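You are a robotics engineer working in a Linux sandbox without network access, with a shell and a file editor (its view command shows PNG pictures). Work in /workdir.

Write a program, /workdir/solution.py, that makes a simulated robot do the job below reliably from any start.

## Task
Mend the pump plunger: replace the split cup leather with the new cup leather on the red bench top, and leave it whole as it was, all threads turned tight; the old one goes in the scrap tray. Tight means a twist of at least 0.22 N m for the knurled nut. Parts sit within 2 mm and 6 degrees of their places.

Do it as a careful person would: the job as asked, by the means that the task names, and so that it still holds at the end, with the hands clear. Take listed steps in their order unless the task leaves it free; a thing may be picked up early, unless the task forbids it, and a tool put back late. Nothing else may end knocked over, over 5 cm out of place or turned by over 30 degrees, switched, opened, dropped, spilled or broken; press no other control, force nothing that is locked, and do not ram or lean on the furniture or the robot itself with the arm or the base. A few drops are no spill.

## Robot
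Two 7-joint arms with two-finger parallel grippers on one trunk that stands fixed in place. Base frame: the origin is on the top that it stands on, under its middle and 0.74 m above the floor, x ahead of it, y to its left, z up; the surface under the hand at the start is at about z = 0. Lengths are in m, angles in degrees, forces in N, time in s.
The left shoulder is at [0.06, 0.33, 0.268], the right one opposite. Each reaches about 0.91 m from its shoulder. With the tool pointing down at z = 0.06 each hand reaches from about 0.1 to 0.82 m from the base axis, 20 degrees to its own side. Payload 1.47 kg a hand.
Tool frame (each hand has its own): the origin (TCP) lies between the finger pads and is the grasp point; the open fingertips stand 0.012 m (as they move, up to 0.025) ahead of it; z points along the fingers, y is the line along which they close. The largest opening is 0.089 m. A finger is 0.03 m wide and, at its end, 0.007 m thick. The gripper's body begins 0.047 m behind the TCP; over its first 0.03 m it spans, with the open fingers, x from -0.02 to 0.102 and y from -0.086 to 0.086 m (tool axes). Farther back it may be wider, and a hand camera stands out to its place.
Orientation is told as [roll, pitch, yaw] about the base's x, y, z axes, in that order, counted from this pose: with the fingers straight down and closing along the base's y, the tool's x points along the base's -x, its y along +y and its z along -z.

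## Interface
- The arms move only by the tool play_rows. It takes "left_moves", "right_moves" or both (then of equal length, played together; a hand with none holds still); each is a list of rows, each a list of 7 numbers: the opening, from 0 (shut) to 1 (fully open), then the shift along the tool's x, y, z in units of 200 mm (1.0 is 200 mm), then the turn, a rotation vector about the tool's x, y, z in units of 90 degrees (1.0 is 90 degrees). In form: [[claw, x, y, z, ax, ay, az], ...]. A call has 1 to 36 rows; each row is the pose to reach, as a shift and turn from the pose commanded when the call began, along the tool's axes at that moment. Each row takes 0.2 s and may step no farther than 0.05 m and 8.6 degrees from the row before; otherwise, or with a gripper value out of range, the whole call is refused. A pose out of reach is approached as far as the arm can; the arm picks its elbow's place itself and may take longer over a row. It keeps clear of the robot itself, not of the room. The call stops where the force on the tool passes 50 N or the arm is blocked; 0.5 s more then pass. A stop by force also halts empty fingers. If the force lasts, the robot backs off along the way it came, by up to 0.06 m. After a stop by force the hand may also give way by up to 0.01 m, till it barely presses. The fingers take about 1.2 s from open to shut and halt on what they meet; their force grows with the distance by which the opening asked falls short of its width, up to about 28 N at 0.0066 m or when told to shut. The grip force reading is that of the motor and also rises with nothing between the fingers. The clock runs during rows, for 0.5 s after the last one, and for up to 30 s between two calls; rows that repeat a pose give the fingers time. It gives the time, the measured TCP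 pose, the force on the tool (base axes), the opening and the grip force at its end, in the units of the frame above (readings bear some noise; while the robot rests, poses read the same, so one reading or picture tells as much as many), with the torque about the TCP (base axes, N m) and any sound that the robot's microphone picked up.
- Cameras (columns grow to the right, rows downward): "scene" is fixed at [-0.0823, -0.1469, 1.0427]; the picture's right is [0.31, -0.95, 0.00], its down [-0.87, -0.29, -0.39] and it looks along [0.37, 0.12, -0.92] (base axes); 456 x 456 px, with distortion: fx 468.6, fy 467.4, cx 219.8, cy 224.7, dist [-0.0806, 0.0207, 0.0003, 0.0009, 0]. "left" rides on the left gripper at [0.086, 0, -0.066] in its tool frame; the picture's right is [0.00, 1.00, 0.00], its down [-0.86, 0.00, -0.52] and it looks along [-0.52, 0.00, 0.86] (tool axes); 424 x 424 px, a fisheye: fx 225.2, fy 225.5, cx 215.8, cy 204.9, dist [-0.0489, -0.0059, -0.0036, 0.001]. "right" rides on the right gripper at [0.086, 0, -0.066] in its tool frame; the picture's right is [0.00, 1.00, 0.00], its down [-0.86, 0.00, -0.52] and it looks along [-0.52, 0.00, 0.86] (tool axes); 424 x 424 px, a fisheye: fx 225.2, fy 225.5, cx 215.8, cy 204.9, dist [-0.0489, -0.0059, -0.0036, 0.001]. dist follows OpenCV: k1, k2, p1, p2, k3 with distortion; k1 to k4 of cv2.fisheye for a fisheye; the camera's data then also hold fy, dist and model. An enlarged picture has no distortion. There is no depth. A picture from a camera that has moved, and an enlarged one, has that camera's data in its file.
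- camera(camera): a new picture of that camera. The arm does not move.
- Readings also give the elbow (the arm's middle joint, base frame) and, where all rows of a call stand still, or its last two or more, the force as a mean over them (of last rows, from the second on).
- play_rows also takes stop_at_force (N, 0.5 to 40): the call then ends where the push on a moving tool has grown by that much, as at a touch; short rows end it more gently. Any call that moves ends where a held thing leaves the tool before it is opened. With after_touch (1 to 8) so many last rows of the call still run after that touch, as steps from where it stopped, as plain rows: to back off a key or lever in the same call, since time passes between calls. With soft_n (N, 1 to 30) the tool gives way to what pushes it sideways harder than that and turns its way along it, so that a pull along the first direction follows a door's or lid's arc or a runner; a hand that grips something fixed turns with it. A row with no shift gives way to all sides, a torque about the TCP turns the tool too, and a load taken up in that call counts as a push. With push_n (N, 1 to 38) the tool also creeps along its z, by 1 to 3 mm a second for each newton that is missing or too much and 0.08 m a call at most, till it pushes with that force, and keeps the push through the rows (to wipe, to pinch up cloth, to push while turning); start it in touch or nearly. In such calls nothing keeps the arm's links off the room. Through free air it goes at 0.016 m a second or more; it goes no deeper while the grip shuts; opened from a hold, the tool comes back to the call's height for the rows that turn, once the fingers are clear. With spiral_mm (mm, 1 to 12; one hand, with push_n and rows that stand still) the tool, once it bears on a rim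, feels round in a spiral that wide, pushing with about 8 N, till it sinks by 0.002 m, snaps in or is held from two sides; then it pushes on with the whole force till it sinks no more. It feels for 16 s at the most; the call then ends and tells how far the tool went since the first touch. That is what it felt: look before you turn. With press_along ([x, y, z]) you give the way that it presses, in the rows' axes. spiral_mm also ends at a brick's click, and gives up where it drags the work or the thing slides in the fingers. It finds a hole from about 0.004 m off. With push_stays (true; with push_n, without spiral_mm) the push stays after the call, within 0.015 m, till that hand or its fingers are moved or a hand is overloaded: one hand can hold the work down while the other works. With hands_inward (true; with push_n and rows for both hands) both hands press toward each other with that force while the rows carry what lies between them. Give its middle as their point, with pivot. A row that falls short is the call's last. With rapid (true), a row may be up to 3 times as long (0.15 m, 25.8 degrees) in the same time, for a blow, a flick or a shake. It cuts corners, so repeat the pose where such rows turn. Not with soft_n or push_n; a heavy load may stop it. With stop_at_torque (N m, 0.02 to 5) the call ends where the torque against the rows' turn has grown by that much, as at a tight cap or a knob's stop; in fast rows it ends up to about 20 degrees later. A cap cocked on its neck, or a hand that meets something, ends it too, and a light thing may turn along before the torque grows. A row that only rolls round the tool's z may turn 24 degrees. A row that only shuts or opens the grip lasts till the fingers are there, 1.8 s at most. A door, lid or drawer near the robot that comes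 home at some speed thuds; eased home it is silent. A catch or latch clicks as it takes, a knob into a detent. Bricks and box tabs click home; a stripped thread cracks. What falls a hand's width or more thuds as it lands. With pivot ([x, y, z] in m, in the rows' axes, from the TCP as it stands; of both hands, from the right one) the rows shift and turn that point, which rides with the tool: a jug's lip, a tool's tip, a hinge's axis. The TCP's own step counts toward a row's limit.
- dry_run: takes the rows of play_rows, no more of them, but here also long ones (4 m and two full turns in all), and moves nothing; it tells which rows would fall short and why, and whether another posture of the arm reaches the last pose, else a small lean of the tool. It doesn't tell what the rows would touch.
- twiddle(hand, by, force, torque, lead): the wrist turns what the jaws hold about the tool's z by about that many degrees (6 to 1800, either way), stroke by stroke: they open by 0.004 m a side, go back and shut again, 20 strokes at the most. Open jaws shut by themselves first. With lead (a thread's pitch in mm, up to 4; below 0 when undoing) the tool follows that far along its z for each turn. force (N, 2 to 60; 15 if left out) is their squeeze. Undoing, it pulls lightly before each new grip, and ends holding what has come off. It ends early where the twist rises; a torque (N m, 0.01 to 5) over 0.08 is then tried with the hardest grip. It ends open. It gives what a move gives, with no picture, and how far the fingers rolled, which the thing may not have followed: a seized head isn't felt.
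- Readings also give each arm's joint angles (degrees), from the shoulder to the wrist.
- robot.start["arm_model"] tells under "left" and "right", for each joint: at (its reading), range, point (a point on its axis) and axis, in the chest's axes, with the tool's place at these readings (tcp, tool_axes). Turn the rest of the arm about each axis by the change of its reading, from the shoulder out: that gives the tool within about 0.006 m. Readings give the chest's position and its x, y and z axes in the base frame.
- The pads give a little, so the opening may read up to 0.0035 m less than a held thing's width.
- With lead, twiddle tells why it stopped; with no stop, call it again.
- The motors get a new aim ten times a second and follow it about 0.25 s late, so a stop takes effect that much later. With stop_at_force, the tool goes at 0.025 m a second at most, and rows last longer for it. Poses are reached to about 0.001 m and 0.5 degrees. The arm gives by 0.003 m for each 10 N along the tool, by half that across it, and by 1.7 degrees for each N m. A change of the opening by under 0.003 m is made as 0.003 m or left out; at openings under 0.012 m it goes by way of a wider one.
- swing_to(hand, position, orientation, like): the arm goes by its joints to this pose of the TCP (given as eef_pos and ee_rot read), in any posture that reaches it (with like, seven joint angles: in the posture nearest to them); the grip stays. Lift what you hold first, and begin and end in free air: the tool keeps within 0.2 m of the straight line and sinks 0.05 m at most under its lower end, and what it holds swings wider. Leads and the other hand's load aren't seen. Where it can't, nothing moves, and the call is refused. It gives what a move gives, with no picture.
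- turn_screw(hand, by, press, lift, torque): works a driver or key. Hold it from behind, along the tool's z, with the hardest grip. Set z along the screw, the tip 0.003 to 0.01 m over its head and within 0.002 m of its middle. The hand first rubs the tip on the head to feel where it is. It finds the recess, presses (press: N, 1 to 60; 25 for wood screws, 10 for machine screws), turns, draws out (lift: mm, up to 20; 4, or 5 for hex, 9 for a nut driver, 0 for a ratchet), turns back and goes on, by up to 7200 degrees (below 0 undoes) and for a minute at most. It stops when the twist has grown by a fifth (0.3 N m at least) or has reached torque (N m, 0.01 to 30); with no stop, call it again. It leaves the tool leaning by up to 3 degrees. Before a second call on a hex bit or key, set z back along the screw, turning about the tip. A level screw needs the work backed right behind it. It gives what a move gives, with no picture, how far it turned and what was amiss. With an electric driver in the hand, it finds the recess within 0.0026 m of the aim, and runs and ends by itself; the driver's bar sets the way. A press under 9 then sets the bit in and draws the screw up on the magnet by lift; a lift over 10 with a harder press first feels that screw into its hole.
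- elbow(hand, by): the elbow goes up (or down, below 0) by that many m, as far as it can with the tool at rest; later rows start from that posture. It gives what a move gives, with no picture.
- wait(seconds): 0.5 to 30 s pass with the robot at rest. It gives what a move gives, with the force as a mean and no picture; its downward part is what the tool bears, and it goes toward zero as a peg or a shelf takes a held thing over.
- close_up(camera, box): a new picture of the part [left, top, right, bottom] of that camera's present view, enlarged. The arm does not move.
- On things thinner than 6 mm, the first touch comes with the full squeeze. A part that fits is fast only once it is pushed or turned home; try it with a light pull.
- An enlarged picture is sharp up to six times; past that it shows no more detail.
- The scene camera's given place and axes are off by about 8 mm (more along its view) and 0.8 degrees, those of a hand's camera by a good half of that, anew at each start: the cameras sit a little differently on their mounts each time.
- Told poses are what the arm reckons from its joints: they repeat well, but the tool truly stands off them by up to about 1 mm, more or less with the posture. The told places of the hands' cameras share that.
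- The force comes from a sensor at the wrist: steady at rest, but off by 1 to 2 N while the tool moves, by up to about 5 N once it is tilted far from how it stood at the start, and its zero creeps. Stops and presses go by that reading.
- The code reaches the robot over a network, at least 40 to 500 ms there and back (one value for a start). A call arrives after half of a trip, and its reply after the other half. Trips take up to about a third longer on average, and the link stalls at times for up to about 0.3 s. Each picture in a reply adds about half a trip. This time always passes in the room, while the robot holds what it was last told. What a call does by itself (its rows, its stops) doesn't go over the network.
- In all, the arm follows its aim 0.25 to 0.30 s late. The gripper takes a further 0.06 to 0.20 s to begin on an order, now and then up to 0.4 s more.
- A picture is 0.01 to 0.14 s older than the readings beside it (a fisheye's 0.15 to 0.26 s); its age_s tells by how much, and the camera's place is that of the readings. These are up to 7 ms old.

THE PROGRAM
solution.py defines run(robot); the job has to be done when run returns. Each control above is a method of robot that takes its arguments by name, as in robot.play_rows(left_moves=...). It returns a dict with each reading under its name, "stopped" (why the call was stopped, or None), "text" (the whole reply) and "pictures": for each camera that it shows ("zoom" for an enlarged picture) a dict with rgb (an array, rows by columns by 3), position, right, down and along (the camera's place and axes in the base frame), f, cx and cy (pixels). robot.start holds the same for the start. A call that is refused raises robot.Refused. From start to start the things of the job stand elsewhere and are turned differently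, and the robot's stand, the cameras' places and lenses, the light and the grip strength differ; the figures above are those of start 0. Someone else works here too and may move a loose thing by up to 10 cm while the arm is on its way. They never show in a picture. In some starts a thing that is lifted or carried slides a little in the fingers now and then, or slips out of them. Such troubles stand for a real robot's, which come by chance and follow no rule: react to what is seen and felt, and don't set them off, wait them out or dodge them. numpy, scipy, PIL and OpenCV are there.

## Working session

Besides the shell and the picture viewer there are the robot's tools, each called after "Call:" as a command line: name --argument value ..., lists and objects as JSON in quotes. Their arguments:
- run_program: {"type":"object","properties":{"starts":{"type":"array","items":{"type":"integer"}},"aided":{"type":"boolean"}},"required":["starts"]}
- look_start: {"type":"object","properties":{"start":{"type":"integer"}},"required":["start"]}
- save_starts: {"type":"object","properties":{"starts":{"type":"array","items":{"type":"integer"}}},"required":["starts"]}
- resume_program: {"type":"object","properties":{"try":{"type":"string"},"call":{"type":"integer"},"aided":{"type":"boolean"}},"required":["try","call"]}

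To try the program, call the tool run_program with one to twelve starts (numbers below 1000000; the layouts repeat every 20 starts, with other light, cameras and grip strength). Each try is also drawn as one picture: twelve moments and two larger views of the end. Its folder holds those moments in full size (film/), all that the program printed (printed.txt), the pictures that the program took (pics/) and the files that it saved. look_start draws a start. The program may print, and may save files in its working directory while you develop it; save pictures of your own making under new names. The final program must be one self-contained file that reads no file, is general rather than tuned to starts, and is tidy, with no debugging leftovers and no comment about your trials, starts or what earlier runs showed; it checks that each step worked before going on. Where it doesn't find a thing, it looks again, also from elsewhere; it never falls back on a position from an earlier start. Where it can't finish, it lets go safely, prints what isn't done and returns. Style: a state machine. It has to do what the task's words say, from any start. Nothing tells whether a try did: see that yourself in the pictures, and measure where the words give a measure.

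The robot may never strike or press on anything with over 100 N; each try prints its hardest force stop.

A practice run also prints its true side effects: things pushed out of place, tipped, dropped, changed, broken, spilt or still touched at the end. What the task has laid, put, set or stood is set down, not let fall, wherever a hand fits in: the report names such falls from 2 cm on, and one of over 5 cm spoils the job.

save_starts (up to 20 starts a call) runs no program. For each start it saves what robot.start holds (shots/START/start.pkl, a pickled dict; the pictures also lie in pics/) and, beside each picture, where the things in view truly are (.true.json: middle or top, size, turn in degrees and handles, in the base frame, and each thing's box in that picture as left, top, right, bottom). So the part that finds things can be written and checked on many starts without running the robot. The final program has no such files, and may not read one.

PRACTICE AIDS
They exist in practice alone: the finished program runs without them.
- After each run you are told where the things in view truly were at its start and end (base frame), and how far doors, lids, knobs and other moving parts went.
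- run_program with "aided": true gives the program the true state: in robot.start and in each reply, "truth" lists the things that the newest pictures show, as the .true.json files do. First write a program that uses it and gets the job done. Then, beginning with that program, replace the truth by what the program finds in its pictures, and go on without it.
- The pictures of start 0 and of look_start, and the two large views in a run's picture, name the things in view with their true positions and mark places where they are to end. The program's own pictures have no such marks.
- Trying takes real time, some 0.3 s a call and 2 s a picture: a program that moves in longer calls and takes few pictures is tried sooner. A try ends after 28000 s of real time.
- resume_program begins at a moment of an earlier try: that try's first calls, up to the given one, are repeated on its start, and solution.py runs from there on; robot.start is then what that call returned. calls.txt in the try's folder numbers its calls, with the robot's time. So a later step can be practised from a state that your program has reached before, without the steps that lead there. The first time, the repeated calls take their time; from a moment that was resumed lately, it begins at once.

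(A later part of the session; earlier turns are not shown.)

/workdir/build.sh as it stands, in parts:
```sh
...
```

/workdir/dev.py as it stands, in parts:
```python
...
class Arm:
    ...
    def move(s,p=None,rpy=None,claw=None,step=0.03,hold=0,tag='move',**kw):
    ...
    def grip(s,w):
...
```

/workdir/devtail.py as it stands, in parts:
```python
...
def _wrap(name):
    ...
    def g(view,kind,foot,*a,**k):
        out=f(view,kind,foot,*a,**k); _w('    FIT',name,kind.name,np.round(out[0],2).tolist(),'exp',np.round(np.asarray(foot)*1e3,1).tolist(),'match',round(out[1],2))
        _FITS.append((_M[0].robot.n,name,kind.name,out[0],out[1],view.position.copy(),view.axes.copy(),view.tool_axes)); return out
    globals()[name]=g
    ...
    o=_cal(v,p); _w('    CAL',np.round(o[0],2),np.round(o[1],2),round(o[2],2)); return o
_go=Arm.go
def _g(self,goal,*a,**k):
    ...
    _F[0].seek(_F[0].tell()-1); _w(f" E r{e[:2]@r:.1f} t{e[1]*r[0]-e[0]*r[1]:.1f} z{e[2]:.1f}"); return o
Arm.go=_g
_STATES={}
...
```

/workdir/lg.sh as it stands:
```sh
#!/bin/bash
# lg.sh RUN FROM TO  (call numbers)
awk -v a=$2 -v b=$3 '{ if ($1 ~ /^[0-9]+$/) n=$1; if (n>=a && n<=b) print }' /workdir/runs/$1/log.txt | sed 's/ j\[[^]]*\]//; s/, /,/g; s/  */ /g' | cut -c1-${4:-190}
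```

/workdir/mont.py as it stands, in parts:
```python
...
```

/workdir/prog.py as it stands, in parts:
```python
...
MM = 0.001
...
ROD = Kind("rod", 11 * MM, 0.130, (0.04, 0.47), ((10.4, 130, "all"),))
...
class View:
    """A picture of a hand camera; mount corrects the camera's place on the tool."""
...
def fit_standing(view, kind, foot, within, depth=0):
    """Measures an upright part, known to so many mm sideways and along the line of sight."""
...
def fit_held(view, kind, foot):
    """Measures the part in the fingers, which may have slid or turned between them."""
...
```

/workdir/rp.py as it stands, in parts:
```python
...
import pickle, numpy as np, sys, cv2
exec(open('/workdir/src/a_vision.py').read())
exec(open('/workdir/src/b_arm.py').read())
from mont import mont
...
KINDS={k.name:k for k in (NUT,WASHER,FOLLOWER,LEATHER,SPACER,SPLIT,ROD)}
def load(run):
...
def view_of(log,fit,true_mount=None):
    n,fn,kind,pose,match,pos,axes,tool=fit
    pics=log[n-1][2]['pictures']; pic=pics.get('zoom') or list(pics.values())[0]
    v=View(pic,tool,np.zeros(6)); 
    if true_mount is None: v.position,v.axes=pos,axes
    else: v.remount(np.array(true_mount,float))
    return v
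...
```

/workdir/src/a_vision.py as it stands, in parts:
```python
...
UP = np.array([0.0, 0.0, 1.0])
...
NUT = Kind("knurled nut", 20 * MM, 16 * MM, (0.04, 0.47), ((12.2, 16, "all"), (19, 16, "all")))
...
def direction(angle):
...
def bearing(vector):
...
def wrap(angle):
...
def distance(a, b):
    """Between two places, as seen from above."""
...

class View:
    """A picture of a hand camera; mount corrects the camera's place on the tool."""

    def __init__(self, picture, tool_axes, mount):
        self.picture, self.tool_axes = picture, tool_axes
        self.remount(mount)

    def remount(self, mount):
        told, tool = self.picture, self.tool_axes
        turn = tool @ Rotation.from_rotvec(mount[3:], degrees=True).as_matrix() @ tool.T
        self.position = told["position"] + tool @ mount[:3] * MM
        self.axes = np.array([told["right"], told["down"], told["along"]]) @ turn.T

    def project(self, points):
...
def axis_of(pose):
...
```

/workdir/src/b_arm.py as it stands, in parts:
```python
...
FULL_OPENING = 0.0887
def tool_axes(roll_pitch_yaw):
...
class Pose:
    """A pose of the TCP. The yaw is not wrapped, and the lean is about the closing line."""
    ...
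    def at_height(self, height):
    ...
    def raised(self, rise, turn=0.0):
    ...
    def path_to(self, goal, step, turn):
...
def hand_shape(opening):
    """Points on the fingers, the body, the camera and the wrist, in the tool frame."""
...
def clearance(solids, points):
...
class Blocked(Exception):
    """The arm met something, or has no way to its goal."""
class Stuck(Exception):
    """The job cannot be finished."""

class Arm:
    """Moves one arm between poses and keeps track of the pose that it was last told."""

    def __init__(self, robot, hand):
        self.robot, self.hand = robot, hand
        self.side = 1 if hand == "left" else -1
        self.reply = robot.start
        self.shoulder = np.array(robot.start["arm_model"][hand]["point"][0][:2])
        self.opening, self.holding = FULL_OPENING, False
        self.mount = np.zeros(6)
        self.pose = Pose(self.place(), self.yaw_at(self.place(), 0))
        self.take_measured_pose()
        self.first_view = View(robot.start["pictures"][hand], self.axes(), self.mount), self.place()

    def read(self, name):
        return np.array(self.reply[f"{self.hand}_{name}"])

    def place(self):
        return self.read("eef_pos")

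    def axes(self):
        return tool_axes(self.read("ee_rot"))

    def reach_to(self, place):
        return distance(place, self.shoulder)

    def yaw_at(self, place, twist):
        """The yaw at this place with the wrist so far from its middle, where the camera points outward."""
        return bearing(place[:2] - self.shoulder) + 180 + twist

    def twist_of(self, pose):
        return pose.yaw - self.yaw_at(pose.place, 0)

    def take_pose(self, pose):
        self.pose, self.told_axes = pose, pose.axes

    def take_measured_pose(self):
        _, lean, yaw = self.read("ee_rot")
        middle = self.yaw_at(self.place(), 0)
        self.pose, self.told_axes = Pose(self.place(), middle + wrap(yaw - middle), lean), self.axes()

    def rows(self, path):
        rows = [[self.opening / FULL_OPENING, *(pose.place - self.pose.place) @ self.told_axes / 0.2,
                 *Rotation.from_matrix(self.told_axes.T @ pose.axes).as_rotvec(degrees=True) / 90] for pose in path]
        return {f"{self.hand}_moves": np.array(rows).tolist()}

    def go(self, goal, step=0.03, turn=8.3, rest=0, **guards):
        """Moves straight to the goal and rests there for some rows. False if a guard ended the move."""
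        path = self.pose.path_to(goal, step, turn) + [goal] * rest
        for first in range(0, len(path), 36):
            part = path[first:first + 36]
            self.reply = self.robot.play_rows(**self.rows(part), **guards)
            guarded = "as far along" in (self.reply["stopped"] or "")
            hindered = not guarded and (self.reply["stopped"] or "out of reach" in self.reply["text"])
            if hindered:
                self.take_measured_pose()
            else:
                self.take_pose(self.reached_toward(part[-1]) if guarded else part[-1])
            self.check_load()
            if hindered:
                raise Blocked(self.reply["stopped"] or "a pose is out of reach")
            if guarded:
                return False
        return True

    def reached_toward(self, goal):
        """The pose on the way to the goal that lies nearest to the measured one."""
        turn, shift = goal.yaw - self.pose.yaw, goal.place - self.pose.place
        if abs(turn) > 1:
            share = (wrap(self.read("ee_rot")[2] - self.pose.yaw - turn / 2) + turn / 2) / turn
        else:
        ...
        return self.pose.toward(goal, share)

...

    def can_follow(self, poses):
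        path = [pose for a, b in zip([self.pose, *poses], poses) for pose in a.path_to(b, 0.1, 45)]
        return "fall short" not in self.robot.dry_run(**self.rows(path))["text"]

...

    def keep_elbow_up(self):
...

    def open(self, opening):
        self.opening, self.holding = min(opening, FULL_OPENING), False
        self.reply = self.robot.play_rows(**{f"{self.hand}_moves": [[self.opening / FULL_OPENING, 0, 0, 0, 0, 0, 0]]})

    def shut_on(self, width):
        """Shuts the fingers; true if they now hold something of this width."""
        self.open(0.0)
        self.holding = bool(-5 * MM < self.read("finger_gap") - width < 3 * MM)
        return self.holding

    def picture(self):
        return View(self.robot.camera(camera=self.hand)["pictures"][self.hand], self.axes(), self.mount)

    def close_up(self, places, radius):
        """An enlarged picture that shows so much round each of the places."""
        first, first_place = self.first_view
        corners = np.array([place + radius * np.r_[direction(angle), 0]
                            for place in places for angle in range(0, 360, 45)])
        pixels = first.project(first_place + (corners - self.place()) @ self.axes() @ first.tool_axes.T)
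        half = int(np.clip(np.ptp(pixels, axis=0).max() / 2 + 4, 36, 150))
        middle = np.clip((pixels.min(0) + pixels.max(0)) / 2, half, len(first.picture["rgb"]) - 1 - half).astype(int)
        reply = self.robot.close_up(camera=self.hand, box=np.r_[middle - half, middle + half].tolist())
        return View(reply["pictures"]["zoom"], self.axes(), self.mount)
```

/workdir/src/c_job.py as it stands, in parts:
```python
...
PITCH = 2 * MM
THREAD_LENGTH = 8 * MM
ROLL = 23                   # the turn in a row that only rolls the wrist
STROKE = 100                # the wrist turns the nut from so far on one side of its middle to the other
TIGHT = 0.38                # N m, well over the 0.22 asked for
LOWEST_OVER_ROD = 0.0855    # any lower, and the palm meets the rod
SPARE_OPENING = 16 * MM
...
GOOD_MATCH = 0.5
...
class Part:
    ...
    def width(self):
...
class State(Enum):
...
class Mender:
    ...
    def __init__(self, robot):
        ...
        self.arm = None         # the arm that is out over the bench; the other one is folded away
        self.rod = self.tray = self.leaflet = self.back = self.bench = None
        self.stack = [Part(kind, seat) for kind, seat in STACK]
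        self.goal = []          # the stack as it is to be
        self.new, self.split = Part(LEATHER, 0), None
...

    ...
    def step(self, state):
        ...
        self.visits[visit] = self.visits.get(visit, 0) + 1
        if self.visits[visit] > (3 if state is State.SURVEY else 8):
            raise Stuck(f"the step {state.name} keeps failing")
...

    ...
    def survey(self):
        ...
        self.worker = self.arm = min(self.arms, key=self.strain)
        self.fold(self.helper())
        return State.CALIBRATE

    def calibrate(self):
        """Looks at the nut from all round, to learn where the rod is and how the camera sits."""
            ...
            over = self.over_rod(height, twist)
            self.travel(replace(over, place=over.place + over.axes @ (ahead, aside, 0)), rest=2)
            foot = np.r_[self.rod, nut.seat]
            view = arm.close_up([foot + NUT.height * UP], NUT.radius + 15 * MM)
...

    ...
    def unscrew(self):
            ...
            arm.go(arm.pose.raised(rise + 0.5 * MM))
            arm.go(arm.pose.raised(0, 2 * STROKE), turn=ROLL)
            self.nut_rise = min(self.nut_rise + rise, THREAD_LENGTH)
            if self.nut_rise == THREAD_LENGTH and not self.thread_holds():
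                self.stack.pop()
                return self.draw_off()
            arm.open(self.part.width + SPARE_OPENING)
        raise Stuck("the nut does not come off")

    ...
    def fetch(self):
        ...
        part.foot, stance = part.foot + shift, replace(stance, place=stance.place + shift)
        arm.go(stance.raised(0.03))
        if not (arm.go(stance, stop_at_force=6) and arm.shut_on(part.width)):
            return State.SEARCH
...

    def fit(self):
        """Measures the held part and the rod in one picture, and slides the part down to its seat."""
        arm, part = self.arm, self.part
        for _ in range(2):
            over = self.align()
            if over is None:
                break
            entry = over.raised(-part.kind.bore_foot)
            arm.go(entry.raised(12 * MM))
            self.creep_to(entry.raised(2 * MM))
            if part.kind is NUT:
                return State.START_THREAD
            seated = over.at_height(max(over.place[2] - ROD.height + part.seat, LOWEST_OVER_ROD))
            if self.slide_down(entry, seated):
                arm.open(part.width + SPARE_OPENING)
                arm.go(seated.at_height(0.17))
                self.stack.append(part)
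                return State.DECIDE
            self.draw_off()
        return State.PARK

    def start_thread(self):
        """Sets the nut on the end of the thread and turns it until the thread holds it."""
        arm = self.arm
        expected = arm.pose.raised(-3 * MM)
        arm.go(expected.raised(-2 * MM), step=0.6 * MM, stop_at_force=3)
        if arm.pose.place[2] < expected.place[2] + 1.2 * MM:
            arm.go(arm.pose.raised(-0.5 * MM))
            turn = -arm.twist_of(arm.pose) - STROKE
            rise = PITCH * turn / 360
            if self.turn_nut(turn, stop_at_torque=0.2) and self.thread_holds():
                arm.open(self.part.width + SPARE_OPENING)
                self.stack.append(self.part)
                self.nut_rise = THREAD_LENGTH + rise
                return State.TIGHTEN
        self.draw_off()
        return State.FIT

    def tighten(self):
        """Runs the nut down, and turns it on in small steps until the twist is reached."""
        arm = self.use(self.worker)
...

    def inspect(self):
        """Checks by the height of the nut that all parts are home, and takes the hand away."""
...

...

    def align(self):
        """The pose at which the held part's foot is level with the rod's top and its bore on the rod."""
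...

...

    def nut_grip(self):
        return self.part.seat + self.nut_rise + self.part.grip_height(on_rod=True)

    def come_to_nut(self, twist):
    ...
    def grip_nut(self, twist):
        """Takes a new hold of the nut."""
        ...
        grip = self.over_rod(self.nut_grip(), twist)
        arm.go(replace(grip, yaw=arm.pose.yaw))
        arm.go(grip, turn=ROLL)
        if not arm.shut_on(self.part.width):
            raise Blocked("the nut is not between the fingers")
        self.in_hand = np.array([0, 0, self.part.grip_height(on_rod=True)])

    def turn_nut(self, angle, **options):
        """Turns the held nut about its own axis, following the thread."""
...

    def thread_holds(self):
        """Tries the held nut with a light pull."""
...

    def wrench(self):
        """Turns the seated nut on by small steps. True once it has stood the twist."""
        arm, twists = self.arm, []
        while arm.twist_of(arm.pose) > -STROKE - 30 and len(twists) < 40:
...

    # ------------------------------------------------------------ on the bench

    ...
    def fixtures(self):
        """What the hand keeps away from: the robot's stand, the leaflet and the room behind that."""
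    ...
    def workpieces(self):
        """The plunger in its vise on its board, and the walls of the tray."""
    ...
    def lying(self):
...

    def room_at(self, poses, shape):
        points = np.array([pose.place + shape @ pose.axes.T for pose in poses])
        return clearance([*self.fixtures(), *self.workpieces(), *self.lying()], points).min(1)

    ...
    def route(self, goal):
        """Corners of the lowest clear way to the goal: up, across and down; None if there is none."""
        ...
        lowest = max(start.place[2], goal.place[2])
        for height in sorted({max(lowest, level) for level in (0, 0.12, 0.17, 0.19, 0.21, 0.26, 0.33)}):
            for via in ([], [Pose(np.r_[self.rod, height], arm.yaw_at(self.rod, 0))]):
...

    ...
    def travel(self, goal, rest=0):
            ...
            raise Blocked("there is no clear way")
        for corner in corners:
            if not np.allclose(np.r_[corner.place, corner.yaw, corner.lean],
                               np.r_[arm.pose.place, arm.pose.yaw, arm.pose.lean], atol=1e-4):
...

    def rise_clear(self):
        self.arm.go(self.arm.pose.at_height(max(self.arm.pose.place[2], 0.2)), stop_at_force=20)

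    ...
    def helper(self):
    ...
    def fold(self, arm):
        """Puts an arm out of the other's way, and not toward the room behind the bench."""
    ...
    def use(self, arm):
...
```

```bash
cd /workdir && cat > t_cal2.py <<'EOF'
from rp import *
for run in sys.argv[1:]:
    start,log,fits=load(run)
    def mk(f,mount):
        r=[x[2] for x in log[:f[0]] if 'time' in x[2]][-1]; h=log[f[0]-1][1]['camera']; p=np.array(r[h+'_eef_pos'])
        pic=dict(list(log[f[0]-1][2]['pictures'].values())[0]); old=pic['position']; pic['position']=p+f[7]@[0.086,0,-0.066]
        return View(pic,f[7],mount),p,(pic['position']-old)*1e3
    G=[f for f in fits if f[2]=='knurled nut'][:7]; V=[mk(f,np.zeros(6)) for f in G]
    m,rod,e=calibrate([v[0] for v in V],[f[3]+np.r_[v[2],0,0] for f,v in zip(G,V)])
    print(run,m,rod[:2],round(e,2),[t['centre'] for t in start['truth'] if 'nut' in t['name']])
    for f in fits:
        if f[1]!='fit_held': continue
        v,p,d=mk(f,m); pose,q=fit_held(v,KINDS[f[2]],(f[3][:3]+d)*MM); r,_=fit_standing(v,ROD,np.r_[rod[:2]*MM,0],2)
        print('  ',f[0],f[2][:12].ljust(12),(pose[:3]-p*1e3)@f[7],'rod',r[:2]-rod[:2],(r[:2]-rod[:2])@f[7][:2,:2])
EOF
python t_cal2.py 019_start1028 020_start1021 020_start1026 020_start1029; ./lg.sh 020_start1026 191 206 160; ./lg.sh 020_start1026 244 258 160
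```

```text
019_start1028 [-3.59  5.47  6.64  0.18  0.24  0.31] [220.18  49.74] 0.33 [[0.22, 0.05, 0.129]]
   188 cup leather  [ 0.21 -0.06 24.62] rod [-0.09 -0.3 ] [0.21 0.23]
   197 cup leather  [ 0.23 -0.05 24.61] rod [-0.2  -0.02] [-0.08  0.18]
   218 brass spacer [-0.3  -0.07 25.99] rod [-0.21 -0.08] [-0.03  0.22]
   241 cup leather  [-0.51 -0.19 24.93] rod [-0.03 -0.08] [0.05 0.06]
   262 iron followe [ 0.77 -0.13 24.68] rod [ 0.04 -0.1 ] [0.1  0.02]
   299 fibre washer [ 0.6  -0.13 24.4 ] rod [-0.15  0.06] [-0.13  0.1 ]
   320 knurled nut  [ 1.25 -0.17 25.98] rod [-0.1   0.18] [ 0.03 -0.2 ]
020_start1021 [ 5.51  0.24  2.08 -0.17  0.81  0.38] [331.58 163.67] 0.44 [[0.332, 0.163, 0.129]]
   186 cup leather  [ 1.4   0.08 24.09] rod [0.17 0.18] [ 0.06 -0.24]
   225 brass spacer [-0.55  0.14 24.94] rod [0.27 0.04] [ 0.21 -0.18]
   246 cup leather  [-0.51 -0.02 24.55] rod [-0.22  0.23] [-0.3  -0.08]
   267 iron followe [ 0.05  0.07 27.37] rod [-0.07  0.  ] [-0.06  0.03]
   288 fibre washer [-1.02  0.12 24.25] rod [ 0.12 -0.04] [ 0.12 -0.02]
020_start1026 [-3.8   2.99  5.01  0.35  0.2   0.17] [ 270.76 -100.28] 0.35 [[0.27, -0.1, 0.129]]
   191 cup leather  [-1.49  0.13 24.92] rod [0.09 0.4 ] [ 0.36 -0.21]
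   220 brass spacer [ 1.58  0.12 25.28] rod [0.06 0.12] [ 0.13 -0.03]
   244 cup leather  [-0.33  0.06 24.13] rod [0.32 0.14] [0.32 0.14]
   273 iron followe [ 1.25  0.16 25.64] rod [0.42 0.17] [0.41 0.2 ]
   294 fibre washer [-0.62  0.03 24.27] rod [-0.15 -0.07] [-0.15 -0.06]
   315 knurled nut  [-0.83  0.1  25.12] rod [0.01 0.14] [0.07 0.13]
020_start1029 [-6.72 -3.02  1.07  0.17 -0.3   0.27] [261.51 -92.07] 0.47 [[0.262, -0.092, 0.129]]
   190 cup leather  [ 0.51  0.06 24.86] rod [0.11 0.1 ] [0.14 0.02]
   219 brass spacer [ 0.22 -0.03 25.01] rod [-0.04  0.21] [ 0.13 -0.17]
   240 cup leather  [ 0.08 -0.01 24.98] rod [0.01 0.11] [ 0.09 -0.07]
   265 iron followe [ 0.26  0.03 24.73] rod [-0.08  0.21] [ 0.11 -0.2 ]
   286 fibre washer [ 0.26 -0.04 24.12] rod [-0.01  0.09] [ 0.06 -0.07]
   325 knurled nut  [ 0.07  0.28 26.4 ] rod [0.22 0.26] [-0.05  0.33]
 191 close_up {'camera': 'right','box': [144,165,288,309]}
 FIT fit_held cup leather [272.07,-101.37,191.2,0.01,0.11] exp [271.8,-99.8,191.4] match 0.89
 FIT fit_standing rod [271.67,-100.47,0.07,0.04,0.02] exp [271.9,-100.4,0.0] match 0.91
 192 [336.6] r p[0.2719,-0.0985,0.154] r[0.0,0.0,-132.6] F[0.7,-0.4,-0.3] Mz0.01 g0.0536 T[0.271,-0.099,0.137] y-148 t0 E r0.6 t-0.0 z0.4
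 193 [338.0] r p[0.2715,-0.0989,0.144] r[0.0,0.0,-132.7] F[0.7,-0.1,-0.3] Mz0.0 g0.0536 T[0.27,-0.099,0.128] y-148 t0 E r0.3 t0.0 z0.4
 194 [340.4] r p[0.2717,-0.0989,0.1376] r[0.0,0.0,-132.7] F[0.4,0.0,-0.2] Mz0.01 g0.0536 T[0.27,-0.099,0.121] y-148 t0 [3] E r0.4 t-0.1 z1.0
 195 [342.8] r p[0.2716,-0.0988,0.1272] r[0.0,0.0,-132.7] F[0.5,-0.2,-0.4] Mz0.0 g0.0536 T[0.27,-0.1,0.111] y-148 t0 [5] STOP 8 ( E r0.4 t-0.0 z0.0
 196 [343.8] r p[0.2721,-0.0992,0.1297] r[0.0,-0.1,-132.7] F[-1.8,-1.1,-1.1] Mz0.0 g0.0536 T[0.271,-0.1,0.113] y-148 t0 E r-0.5 t0.1 z-0.5
 197 [345.3] r p[0.2719,-0.0989,0.1277] r[0.0,0.0,-132.7] F[-0.4,-0.7,0.5] Mz0.02 g0.0536 T[0.271,-0.1,0.111] y-148 t0 [5] STOP 4 ( E r-0.4 t0.5 z0.0
 198 [346.3] r p[0.2711,-0.0986,0.1301] r[0.1,0.0,-132.7] F[1.2,-2.0,-0.4] Mz0.01 g0.0536 T[0.27,-0.099,0.114] y-148 t0 E r0.6 t-0.2 z-0.6
 199 [348.1] r p[0.2714,-0.0984,0.1276] r[0.0,0.0,-132.6] F[0.6,-0.6,0.5] Mz0.01 g0.0536 T[0.27,-0.099,0.111] y-148 t0 [5] STOP 4 ( E r1.0 t-0.3 z0.0
 200 [349.1] r p[0.2716,-0.0985,0.1296] r[0.0,-0.1,-132.7] F[-0.6,-2.3,-1.2] Mz-0.01 g0.0536 T[0.27,-0.099,0.113] y-148 t0 E r-0.4 t-0.5 z-1.0
 201 [350.6] r p[0.2716,-0.0984,0.1274] r[0.0,0.0,-132.7] F[0.2,-1.0,0.3] Mz0.0 g0.0536 T[0.27,-0.099,0.111] y-148 t0 [5] STOP 4 ( E r-0.3 t-0.4 z0.0
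 202 [351.6] r p[0.2715,-0.0995,0.1306] r[0.0,0.1,-132.7] F[0.7,-0.1,-0.2] Mz0.0 g0.0536 T[0.27,-0.1,0.114] y-148 t0 E r0.3 t0.3 z0.2
 203 [356.7] r p[0.2716,-0.0993,0.0888] r[0.0,0.0,-132.6] F[0.1,0.1,0.0] Mz0.0 g0.0536 T[0.27,-0.1,0.072] y-148 t0 [5] E r0.5 t0.3 z0.3
 204 [358.3] r p[0.2713,-0.0996,0.0858] r[0.0,0.0,-132.6] F[0.8,0.0,0.0] Mz0.01 g0.0536 T[0.27,-0.1,0.069] y-148 t0 [4] E r0.1 t0.4 z0.3
 205 [359.8] r p[0.2713,-0.0996,0.0858] r[0.0,0.0,-132.6] F[0.7,0.2,0.2] Mz0.01 g0.0705 T[0.27,-0.1,0.064] y-148 t0 
 206 [361.2] r p[0.2718,-0.0983,0.1694] r[0.0,0.2,-132.7] F[0.4,-0.1,0.0] Mz0.01 g0.0705 T[0.27,-0.1,0.064] y-148 t0 E r0.7 t0.2 z-0.6
DECIDE cup leather @ 206
FETCH brass spacer @ 206
 244 close_up {'camera': 'right','box': [144,165,288,309]}
 FIT fit_held cup leather [272.54,-100.45,190.77,-0.26,-0.21] exp [271.6,-100.3,190.3] match 0.87
 FIT fit_standing rod [271.92,-100.14,0.04,0.02,0.0] exp [271.9,-100.4,0.0] match 0.91
 245 [424.8] r p[0.2706,-0.0998,0.1534] r[0.0,0.2,-132.4] F[0.8,-0.3,-0.2] Mz0.01 g0.054 T[0.27,-0.099,0.137] y-90 t0 E r0.0 t0.5 z0.5
 246 [426.1] r p[0.2712,-0.0994,0.1429] r[0.0,0.2,-132.4] F[0.5,0.0,-0.2] Mz0.02 g0.054 T[0.271,-0.099,0.127] y-90 t0 E r0.8 t0.6 z-0.0
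 247 [428.2] r p[0.2715,-0.0994,0.1393] r[0.0,0.2,-132.4] F[0.5,-0.5,0.1] Mz0.01 g0.054 T[0.271,-0.099,0.124] y-90 t0 [3] STOP 7 ( E r1.0 t0.3 z0.0
 248 [429.2] r p[0.2722,-0.0994,0.1427] r[0.0,0.3,-132.4] F[0.5,-0.1,-0.5] Mz0.0 g0.054 T[0.272,-0.099,0.127] y-90 t0 E r0.7 t0.3 z0.4
 249 [431.0] r p[0.2721,-0.0998,0.1399] r[0.0,0.2,-132.4] F[0.6,0.0,-0.1] Mz0.01 g0.054 T[0.272,-0.099,0.124] y-90 t0 [3] STOP 5 ( E r0.4 t0.1 z0.0
 250 [432.0] r p[0.2698,-0.1,0.1427] r[0.0,0.2,-132.4] F[0.7,0.0,-0.6] Mz0.01 g0.054 T[0.269,-0.1,0.127] y-90 t0 E r0.0 t0.2 z-0.2
 251 [434.2] r p[0.2701,-0.1,0.1359] r[0.0,0.2,-132.4] F[0.7,-0.1,-0.2] Mz0.01 g0.054 T[0.27,-0.099,0.12] y-90 t0 [3] E r0.2 t-0.0 z-0.0
 252 [436.4] r p[0.2705,-0.0995,0.1268] r[0.0,0.2,-132.4] F[0.5,-0.3,0.3] Mz0.01 g0.054 T[0.27,-0.099,0.111] y-90 t0 [5] STOP 7 ( E r0.9 t0.0 z0.0
 253 [437.4] r p[0.2708,-0.0993,0.1291] r[0.0,0.1,-132.4] F[-0.5,-2.6,-1.1] Mz0.0 g0.054 T[0.27,-0.099,0.113] y-90 t0 E r-0.2 t0.0 z-0.7
 254 [438.9] r p[0.2707,-0.0994,0.1269] r[0.0,0.2,-132.4] F[0.3,-1.3,0.0] Mz0.01 g0.054 T[0.27,-0.099,0.111] y-90 t0 [5] STOP 4 ( E r-0.3 t0.0 z0.0
 255 [439.9] r p[0.2709,-0.1004,0.1299] r[0.0,0.2,-132.4] F[0.6,-0.2,-0.4] Mz0.0 g0.054 T[0.27,-0.1,0.114] y-90 t0 E r0.5 t0.5 z-0.0
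 256 [442.6] r p[0.2707,-0.1006,0.1132] r[0.0,0.2,-132.4] F[0.7,0.0,-0.3] Mz0.01 g0.054 T[0.27,-0.1,0.097] y-90 t0 [5] E r0.2 t0.6 z0.3
 257 [444.4] r p[0.2711,-0.1004,0.1101] r[-0.1,0.2,-132.4] F[0.4,-0.2,2.2] Mz0.01 g0.054 T[0.271,-0.1,0.094] y-90 t0 [4] E r0.7 t0.4 z1.2
 258 [445.8] r p[0.271,-0.1003,0.1088] r[-0.1,0.1,-132.4] F[0.6,0.0,-0.1] Mz0.02 g0.0699 T[0.271,-0.1,0.094] y-90 t0 
```

```bash
cd /workdir && python - <<'EOF'
import pickle,glob,numpy as np
from rp import *
o=[]
for f in glob.glob('shots/*/start.pkl'):
    s=pickle.load(open(f,'rb'))
    for h in('left','right'): o.append((s['pictures'][h]['position']-np.array(s[h+'_eef_pos']))@tool_axes(s[h+'_ee_rot'])*1e3)
print(len(o),np.mean(o,0),np.std(o,0),np.min(o,0),np.max(o,0))
EOF
python - <<'EOF'
def edit(path,pairs):
    s=open(path).read()
    for a,b in pairs:
        assert s.count(a)==1,(s.count(a),a); s=s.replace(a,b)
    open(path,'w').write(s)
def between(path,a,b):
    s=open(path).read(); i=s.index(a); return s[i:s.index(b,i)]
A,B,C='/workdir/src/a_vision.py','/workdir/src/b_arm.py','/workdir/src/c_job.py'
edit(A,[('''    def __init__(self, picture, tool_axes, mount):
        self.picture, self.tool_axes = picture, tool_axes
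''','''    def __init__(self, picture, tcp, tool_axes, mount):
        self.picture, self.tcp, self.tool_axes = picture, tcp, tool_axes
'''),('''told["position"] + tool @ mount[:3] * MM''','''self.tcp + tool @ (CAMERA_PLACE + mount[:3] * MM)'''),
('''class View:''','''CAMERA_PLACE = np.array([0.086, 0.0, -0.066])


class View:''')])
edit(B,[(between(B,'class Arm:','    def can_follow'),'''class Arm:
    """Moves one arm between poses. Rows count from the commanded pose, so that is kept track of."""

    def __init__(self, robot, hand):
        self.robot, self.hand = robot, hand
        self.side = 1 if hand == "left" else -1
        self.reply = robot.start
        self.shoulder = np.array(robot.start["arm_model"][hand]["point"][0][:2])
        self.opening, self.holding = FULL_OPENING, False
        self.mount = np.zeros(6)
        self.pose = self.commanded_place = self.commanded_axes = None
        self.take_measured_pose(self.yaw_at(self.place(), 0))
        self.first_view = self.view_of(robot.start["pictures"][hand])

    def read(self, name):
        return np.array(self.reply[f"{self.hand}_{name}"])

    def place(self):
        return self.read("eef_pos")

    def axes(self):
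        return tool_axes(self.read("ee_rot"))

    def reach_to(self, place):
        return distance(place, self.shoulder)

    def yaw_at(self, place, twist):
        """The yaw at this place with the wrist so far from its middle, where the camera points outward."""
        return bearing(place[:2] - self.shoulder) + 180 + twist

    def twist_of(self, pose):
        return pose.yaw - self.yaw_at(pose.place, 0)

    def take_pose(self, pose):
        self.pose, self.commanded_place, self.commanded_axes = pose, pose.place, pose.axes

    def take_measured_pose(self, rough_yaw):
        _, lean, yaw = self.read("ee_rot")
        self.take_pose(Pose(self.place(), rough_yaw + wrap(yaw - rough_yaw), lean if abs(lean) > 2 else 0.0))
        self.commanded_axes = self.axes()

    def rows(self, path):
        axes = self.commanded_axes
        return [[*(pose.place - self.commanded_place) @ axes / 0.2,
                 *Rotation.from_matrix(axes.T @ pose.axes).as_rotvec(degrees=True) / 90] for pose in path]

    def moves(self, rows):
        return {f"{self.hand}_moves": [[self.opening / FULL_OPENING, *map(float, row)] for row in rows]}

    def play(self, rows, path, **guards):
        """Plays the rows that lead along this path. False if a guard ended them."""
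        self.reply = self.robot.play_rows(**self.moves(rows), **guards)
        stopped, short = self.reply["stopped"], "out of reach" in self.reply["text"]
        guarded = bool(stopped) and "asked" in stopped
        if stopped or short:
            nearest = min(path, key=lambda pose: np.linalg.norm(pose.place - self.place())
                          + MM * abs(wrap(pose.yaw - self.read("ee_rot")[2])))
            self.take_measured_pose(nearest.yaw)
            if guarded and "as far along" in stopped:
                self.take_pose(nearest.at_height(self.place()[2]))
        self.check_load()
        if (stopped or short) and not guarded:
            raise Blocked(stopped or "a pose is out of reach")
        return not guarded

    def follow(self, path, **guards):
        """Moves through the poses, one to a row. False if a guard ended the move."""
        for first in range(0, len(path), 36):
            piece = path[first:first + 36]
            if not self.play(self.rows(piece), piece, **guards):
                return False
            self.take_pose(piece[-1])
        return True

    def go(self, goal, step=0.03, turn=8, rest=0, **guards):
        return self.follow(self.pose.path_to(goal, step, turn) + [goal] * rest, **guards)

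    def roll(self, angle, rest=0, **guards):
        """Only rolls the upright tool, which may be done in longer rows."""
        path = self.pose.path_to(self.pose.raised(0, angle), 1, 23) + [self.pose.raised(0, angle)] * rest
        if not self.play([[0, 0, 0, 0, 0, (self.pose.yaw - pose.yaw) / 90] for pose in path], path, **guards):
            return False
        self.pose = path[-1]
        self.commanded_axes = self.commanded_axes @ Rotation.from_euler("z", -angle, degrees=True).as_matrix()
        return True

    def trim(self):
        """In free air: lets the next move make up a part of what the tool is off."""
        off = Rotation.from_matrix(self.commanded_axes.T @ self.axes()).as_rotvec()
        self.commanded_axes = self.commanded_axes @ Rotation.from_rotvec(0.3 * off).as_matrix()
        self.commanded_place = self.commanded_place + 0.3 * (self.place() - self.commanded_place)

    def check_load(self):
        if self.holding and ("left the tool" in self.reply["text"] or self.read("finger_gap") < self.holding - 6 * MM):
            self.holding = False
            raise Dropped

'''),
('self.robot.dry_run(**self.rows(path))','self.robot.dry_run(**self.moves(self.rows(path)))'),
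('''            self.take_measured_pose()
            raise Blocked(self.reply["stopped"])''','''            self.take_measured_pose(self.yaw_at(self.place(), 0))
            raise Blocked(self.reply["stopped"])'''),
('''            self.take_measured_pose()
            self.check_load()''','''            self.check_load()'''),
(between(B,'    def open(self','    def close_up'),'''    def open(self, opening):
        opening = min(opening, FULL_OPENING)
        if opening != self.opening:
            self.opening, self.holding = opening, False
            self.reply = self.robot.play_rows(**self.moves([[0] * 6]))

    def shut_on(self, width):
        """Shuts the fingers; true if they now hold something of this width."""
        self.open(0.0)
        if -5 * MM < self.read("finger_gap") - width < 3 * MM:
            self.holding = float(self.read("finger_gap"))
        return bool(self.holding)

    def view_of(self, picture):
        return View(picture, self.place(), self.axes(), self.mount)

    def picture(self):
        return self.view_of(self.robot.camera(camera=self.hand)["pictures"][self.hand])

'''),
('first, first_place = self.first_view','first = self.first_view'),('first.project(first_place +','first.project(first.tcp +'),
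('''View(reply["pictures"]["zoom"], self.axes(), self.mount)''','''self.view_of(reply["pictures"]["zoom"])''')])

edit(C,[('''ROLL = 23                   # the turn in a row that only rolls the wrist
''',''),
('''        self.rod = self.tray = self.leaflet = self.back = self.bench = None
''','''        self.rod = self.tray = self.leaflet = self.back = self.bench = None
        self.rod_yaw = None     # the middle of the wrist's strokes at the rod
'''),
('''        if self.visits[visit] > (3 if state is State.SURVEY else 8):''','''        if self.visits[visit] > {State.SURVEY: 3, State.DECIDE: 30}.get(state, 8):'''),
('''        self.fold(self.helper())
''','''        self.rod_yaw = self.roomy_yaw()
        self.fold(self.helper())
'''),
('''            self.travel(replace(over, place=over.place + over.axes @ (ahead, aside, 0)), rest=2)
            foot''','''            vantage = replace(over, place=over.place + over.axes @ (ahead, aside, 0))
            if self.route(vantage) is None:
                continue
            self.travel(vantage, rest=2)
            foot'''),
('''            arm.go(arm.pose.raised(0, 2 * STROKE), turn=ROLL)
''','''            arm.roll(2 * STROKE)
'''),
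('''        arm.go(stance.raised(0.03))
        if part is''','''        arm.go(stance.raised(0.02), rest=1)
        if part is'''),
(between(C,'    def fit(self)','    def inspect'),'''    def fit(self):
        """Measures how the part is held, brings it over the rod and feels it down to its seat."""
        arm, part = self.arm, self.part
        nudge = np.zeros(3)
        for angle in (0, 180, 90, 270, 45, 225, 135, 315):
            if not self.on_rod():
                if not self.measure_held():
                    break
                self.travel(self.bore_at(ROD.height + part.kind.bore_foot + 8 * MM))
            if part.kind is NUT:
                return State.START_THREAD
            if self.slide_down(nudge):
                arm.open(part.width + SPARE_OPENING)
                self.stack.append(part)
                arm.go(arm.pose.at_height(0.17))
                return State.DECIDE
            arm.go(arm.pose.raised(3 * MM), rest=1)
            nudge = np.r_[MM * direction(angle), 0]
        return self.draw_off()

    def start_thread(self):
        """Sets the nut on the end of the thread and turns it until the thread holds it."""
        arm, nut = self.arm, self.part
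        start = self.bore_at(nut.seat + THREAD_LENGTH)
        arm.follow(arm.pose.path_to(start.raised(4 * MM), 5 * MM, 8)
                   + start.raised(4 * MM).path_to(start.raised(-2.5 * MM), 0.6 * MM, 8), stop_at_force=3)
        if arm.pose.place[2] < start.place[2] + 1.2 * MM:
            arm.go(arm.pose.raised(-0.5 * MM))
            self.nut_rise = THREAD_LENGTH
            if self.turn_nut(8, 0.2) and self.thread_holds():
                arm.open(nut.width + SPARE_OPENING)
                self.stack.append(nut)
                return State.TIGHTEN
        self.draw_off()
        return State.FIT

    def tighten(self):
        """Runs the nut down, and turns it on in small steps until the twist is reached."""
        arm = self.use(self.worker)
        self.come_to_nut(STROKE)
        for _ in range(16):
            self.grip_nut(STROKE)
            while self.stroke_left() > 5 and not self.tight:
                self.tight = not self.turn_nut(23 if self.nut_rise > PITCH else 5, 0.15) and self.wrench()
            arm.open(self.part.width + SPARE_OPENING)
            if self.tight:
                return State.INSPECT
        raise Stuck("the nut does not get tight")

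'''),
(between(C,'    def align(self)','    def nut_grip'),'''    def measure_held(self):
        """Finds where the part sits in the fingers. False if it is not held squarely."""
        arm, kind = self.arm, self.part.kind
        foot = arm.place() + arm.axes() @ self.in_hand
        pose, match = fit_held(arm.close_up([foot, foot + kind.height * UP], kind.radius + 6 * MM), kind, foot)
        if match > GOOD_MATCH:
            self.in_hand = (pose[:3] * MM + kind.bore_foot * (axis_of(pose) - UP) - arm.place()) @ arm.axes()
        return match > GOOD_MATCH and np.hypot(*pose[3:]) < 2.5

    # ------------------------------------------------------------ at the rod

    def roomy_yaw(self):
        """A yaw, near the wrist's middle, from which it can make its strokes clear of the fixtures."""
        def room(twist):
            sweep = [Pose(np.r_[self.rod, 0.145], self.worker.yaw_at(self.rod, twist + turn))
                     for turn in range(-STROKE - 30, STROKE + 1, 10)]
            return min(self.room_at(sweep, hand_shape(0.06), self.fixtures()).min(), 0.025)

        return self.worker.yaw_at(self.rod, max((0, 20, -20, 40, -40, 60, -60), key=room))

    def over_rod(self, height, twist=0):
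        return Pose(np.r_[self.rod, height], self.rod_yaw + twist)

    def bore_at(self, height):
        """The pose at which the held part is in line with the rod, its bore beginning at this height."""
        foot = self.over_rod(height - self.part.kind.bore_foot, STROKE if self.part.kind is NUT else 0)
        return replace(foot, place=foot.place - foot.axes @ self.in_hand)

    def on_rod(self):
        """Whether the rod is in the bore of the held part."""
        entry = self.bore_at(ROD.height).place
        return distance(self.arm.pose.place, entry) < 0.01 and self.arm.pose.place[2] < entry[2]

    def draw_off(self):
        """Lifts the held part until it is about to leave the rod."""
        arm = self.arm
        if self.on_rod() and not arm.go(arm.pose.at_height(self.bore_at(ROD.height).place[2]), stop_at_force=15):
            raise Blocked(f"the {self.part.kind.name} binds on the rod")
        return State.SCRAP if self.part is self.split else State.PARK

    def slide_down(self, nudge):
        """Lowers the held part, slowly where it may touch. True if it got to its seat."""
        arm, part = self.arm, self.part
        entry = self.bore_at(ROD.height)
        top, seat = entry.place[2], self.bore_at(part.seat + part.kind.bore_foot).place[2]
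        path = [replace(entry, place=entry.place + nudge).at_height(arm.pose.place[2])]
        for height, step in ((top + 2 * MM, 5), (top - 4 * MM, 1), (seat + 2 * MM, 2), (seat - 2 * MM, 1)):
            height = max(height, LOWEST_OVER_ROD)
            if height < path[-1].place[2]:
                path += path[-1].path_to(path[-1].at_height(height), step * MM, 8)
        arm.follow(path, stop_at_force=4)
        return arm.pose.place[2] < max(seat, LOWEST_OVER_ROD) + 5 * MM

'''),
(between(C,'        arm.go(replace(grip, yaw=arm.pose.yaw))','        if not arm.shut_on(self.part.width)'),'''        arm.go(replace(grip, yaw=arm.pose.yaw))
        if abs(grip.yaw - arm.pose.yaw) > 1:
            arm.roll(grip.yaw - arm.pose.yaw)
        arm.trim()
'''),
(between(C,'    def turn_nut','    def thread_holds'),'''    def stroke_left(self):
        return self.arm.pose.yaw - self.rod_yaw + STROKE

    def turn_nut(self, pace, torque):
        """Turns the held nut down its thread to the end of the stroke. False if the torque ended that."""
        arm, begin, angle = self.arm, self.arm.pose, -self.stroke_left()
        if pace > 8:
            arm.go(begin.raised(PITCH * angle / 720))
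            free = arm.roll(angle, stop_at_torque=torque)
        else:
            end = begin.raised(PITCH * angle / 360, angle)
            end = replace(end, place=end.place + (begin.axes - end.axes) @ self.in_hand)
            free = arm.go(end, turn=pace, stop_at_torque=torque)
        self.nut_rise = max(self.nut_rise + PITCH * (arm.pose.yaw - begin.yaw) / 360, 0)
        return free

'''),
(between(C,'        arm, twists = self.arm, []','    # ------------------------------------------------------------ on the bench'),'''        arm, twists, stood = self.arm, [0, 0], 0
        while self.stroke_left() > -30 and len(twists) < 40 and stood < TIGHT:
            arm.roll(-2, rest=3)
            twists.append(arm.read("moment")[2])
            stood = max(stood, np.mean(twists[-3:]))
        return stood > 0.8 * TIGHT

'''),
('TIGHT = 0.38 ','TIGHT = 0.36 '),
('''    def room_at(self, poses, shape):
        points = np.array([pose.place + shape @ pose.axes.T for pose in poses])
        return clearance([*self.fixtures(), *self.workpieces(), *self.lying()], points).min(1)''','''    def room_at(self, poses, shape, solids=None):
        points = np.array([pose.place + shape @ pose.axes.T for pose in poses])
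        return clearance(solids or [*self.fixtures(), *self.workpieces(), *self.lying()], points).min(1)'''),
('(0, 0.12, 0.17, 0.19, 0.21, 0.26, 0.33)','(0, 0.12, 0.168, 0.19, 0.21, 0.26, 0.33)'),
(between(C,'        for corner in corners:\n','    def rise_clear'),'''        path = [arm.pose]
        for corner in corners:
            if np.linalg.norm(corner.place - path[-1].place) > 0.1 * MM or not np.allclose(corner.axes, path[-1].axes):
                path += [*path[-1].path_to(corner, 0.03, 8), corner]
        arm.follow(path[1:] + [goal] * max(rest - 1, len(path) == 1))
        arm.keep_elbow_up()
        arm.trim()

'''),
('''            self.draw_off()
            return State.PARK
        arm.open(max''','''            return self.draw_off()
        arm.open(max'''),
])
d=open('/workdir/devtail.py').read()
d=d.replace("_go=Arm.go","_go=Arm.follow").replace("Arm.go=_g","Arm.follow=_g").replace("view.tool_axes)); return out","view.tool_axes,view.tcp)); return out")
open('/workdir/devtail.py','w').write(d)
r=open('/workdir/rp.py').read()
r=r.replace("n,fn,kind,pose,match,pos,axes,tool=fit","n,fn,kind,pose,match,pos,axes,tool=fit[:8]").replace("View(pic,tool,np.zeros(6))","View(pic,fit[8] if len(fit)>8 else pos,tool,np.zeros(6))")
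open('/workdir/rp.py','w').write(r)
EOF
./build.sh; sed -n '/def park/,/def search/p' src/c_job.py
```

```text
40 [ 86.22   0.04 -66.22] [0.68 0.64 0.53] [ 83.5   -1.1  -66.95] [ 87.48   1.2  -63.9 ]
    def park(self):
        """Sets the held part down on a free piece of the bench."""
        arm, part = self.arm, self.part
        for spot in self.free_spots():
            for stance in self.stances(arm, spot, part.width + SPARE_OPENING, self.in_hand, arm.pose.lean, 12 * MM)[:2]:
                if abs(arm.twist_of(stance)) < 100 and self.can_get_to(stance):
                    if self.set_down(stance):
                        part.foot = spot
                        self.loose.append(part)
                        return State.DECIDE
                    self.loose.append(Part(SPACER, 0, spot))
                    return State.PARK
        raise Stuck(f"there is no free place for the {part.kind.name}")

    def scrap(self):
        """Sets the split leather down in the tray, with the fingers along its longer side."""
        arm, part = self.arm, self.part
        for twist in (0, 70, -70):
            self.travel(self.within_reach(arm, self.tray[0], 0.2, twist))
            tray = find_tray([arm.picture()], self.tray[0], (0.22, 0.22))
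            if tray is not None:
                self.tray = tray
                break
        else:
            raise Stuck("the tray is not to be seen")
        floor = np.r_[self.tray[0], TRAY_FLOOR]
        for stance in self.stances(arm, floor, part.width + 10 * MM, self.in_hand, arm.pose.lean):
            if self.can_get_to(stance):
                if not self.set_down(stance, 10 * MM):
                    return State.SCRAP
                part.foot = floor
                view = arm.close_up([floor + part.kind.height * UP], part.kind.radius + 12 * MM)
                self.scrapped = fit_standing(view, part.kind, floor, 12)[1] > GOOD_MATCH
                return State.DECIDE
        return State.PARK

    def search(self):
```

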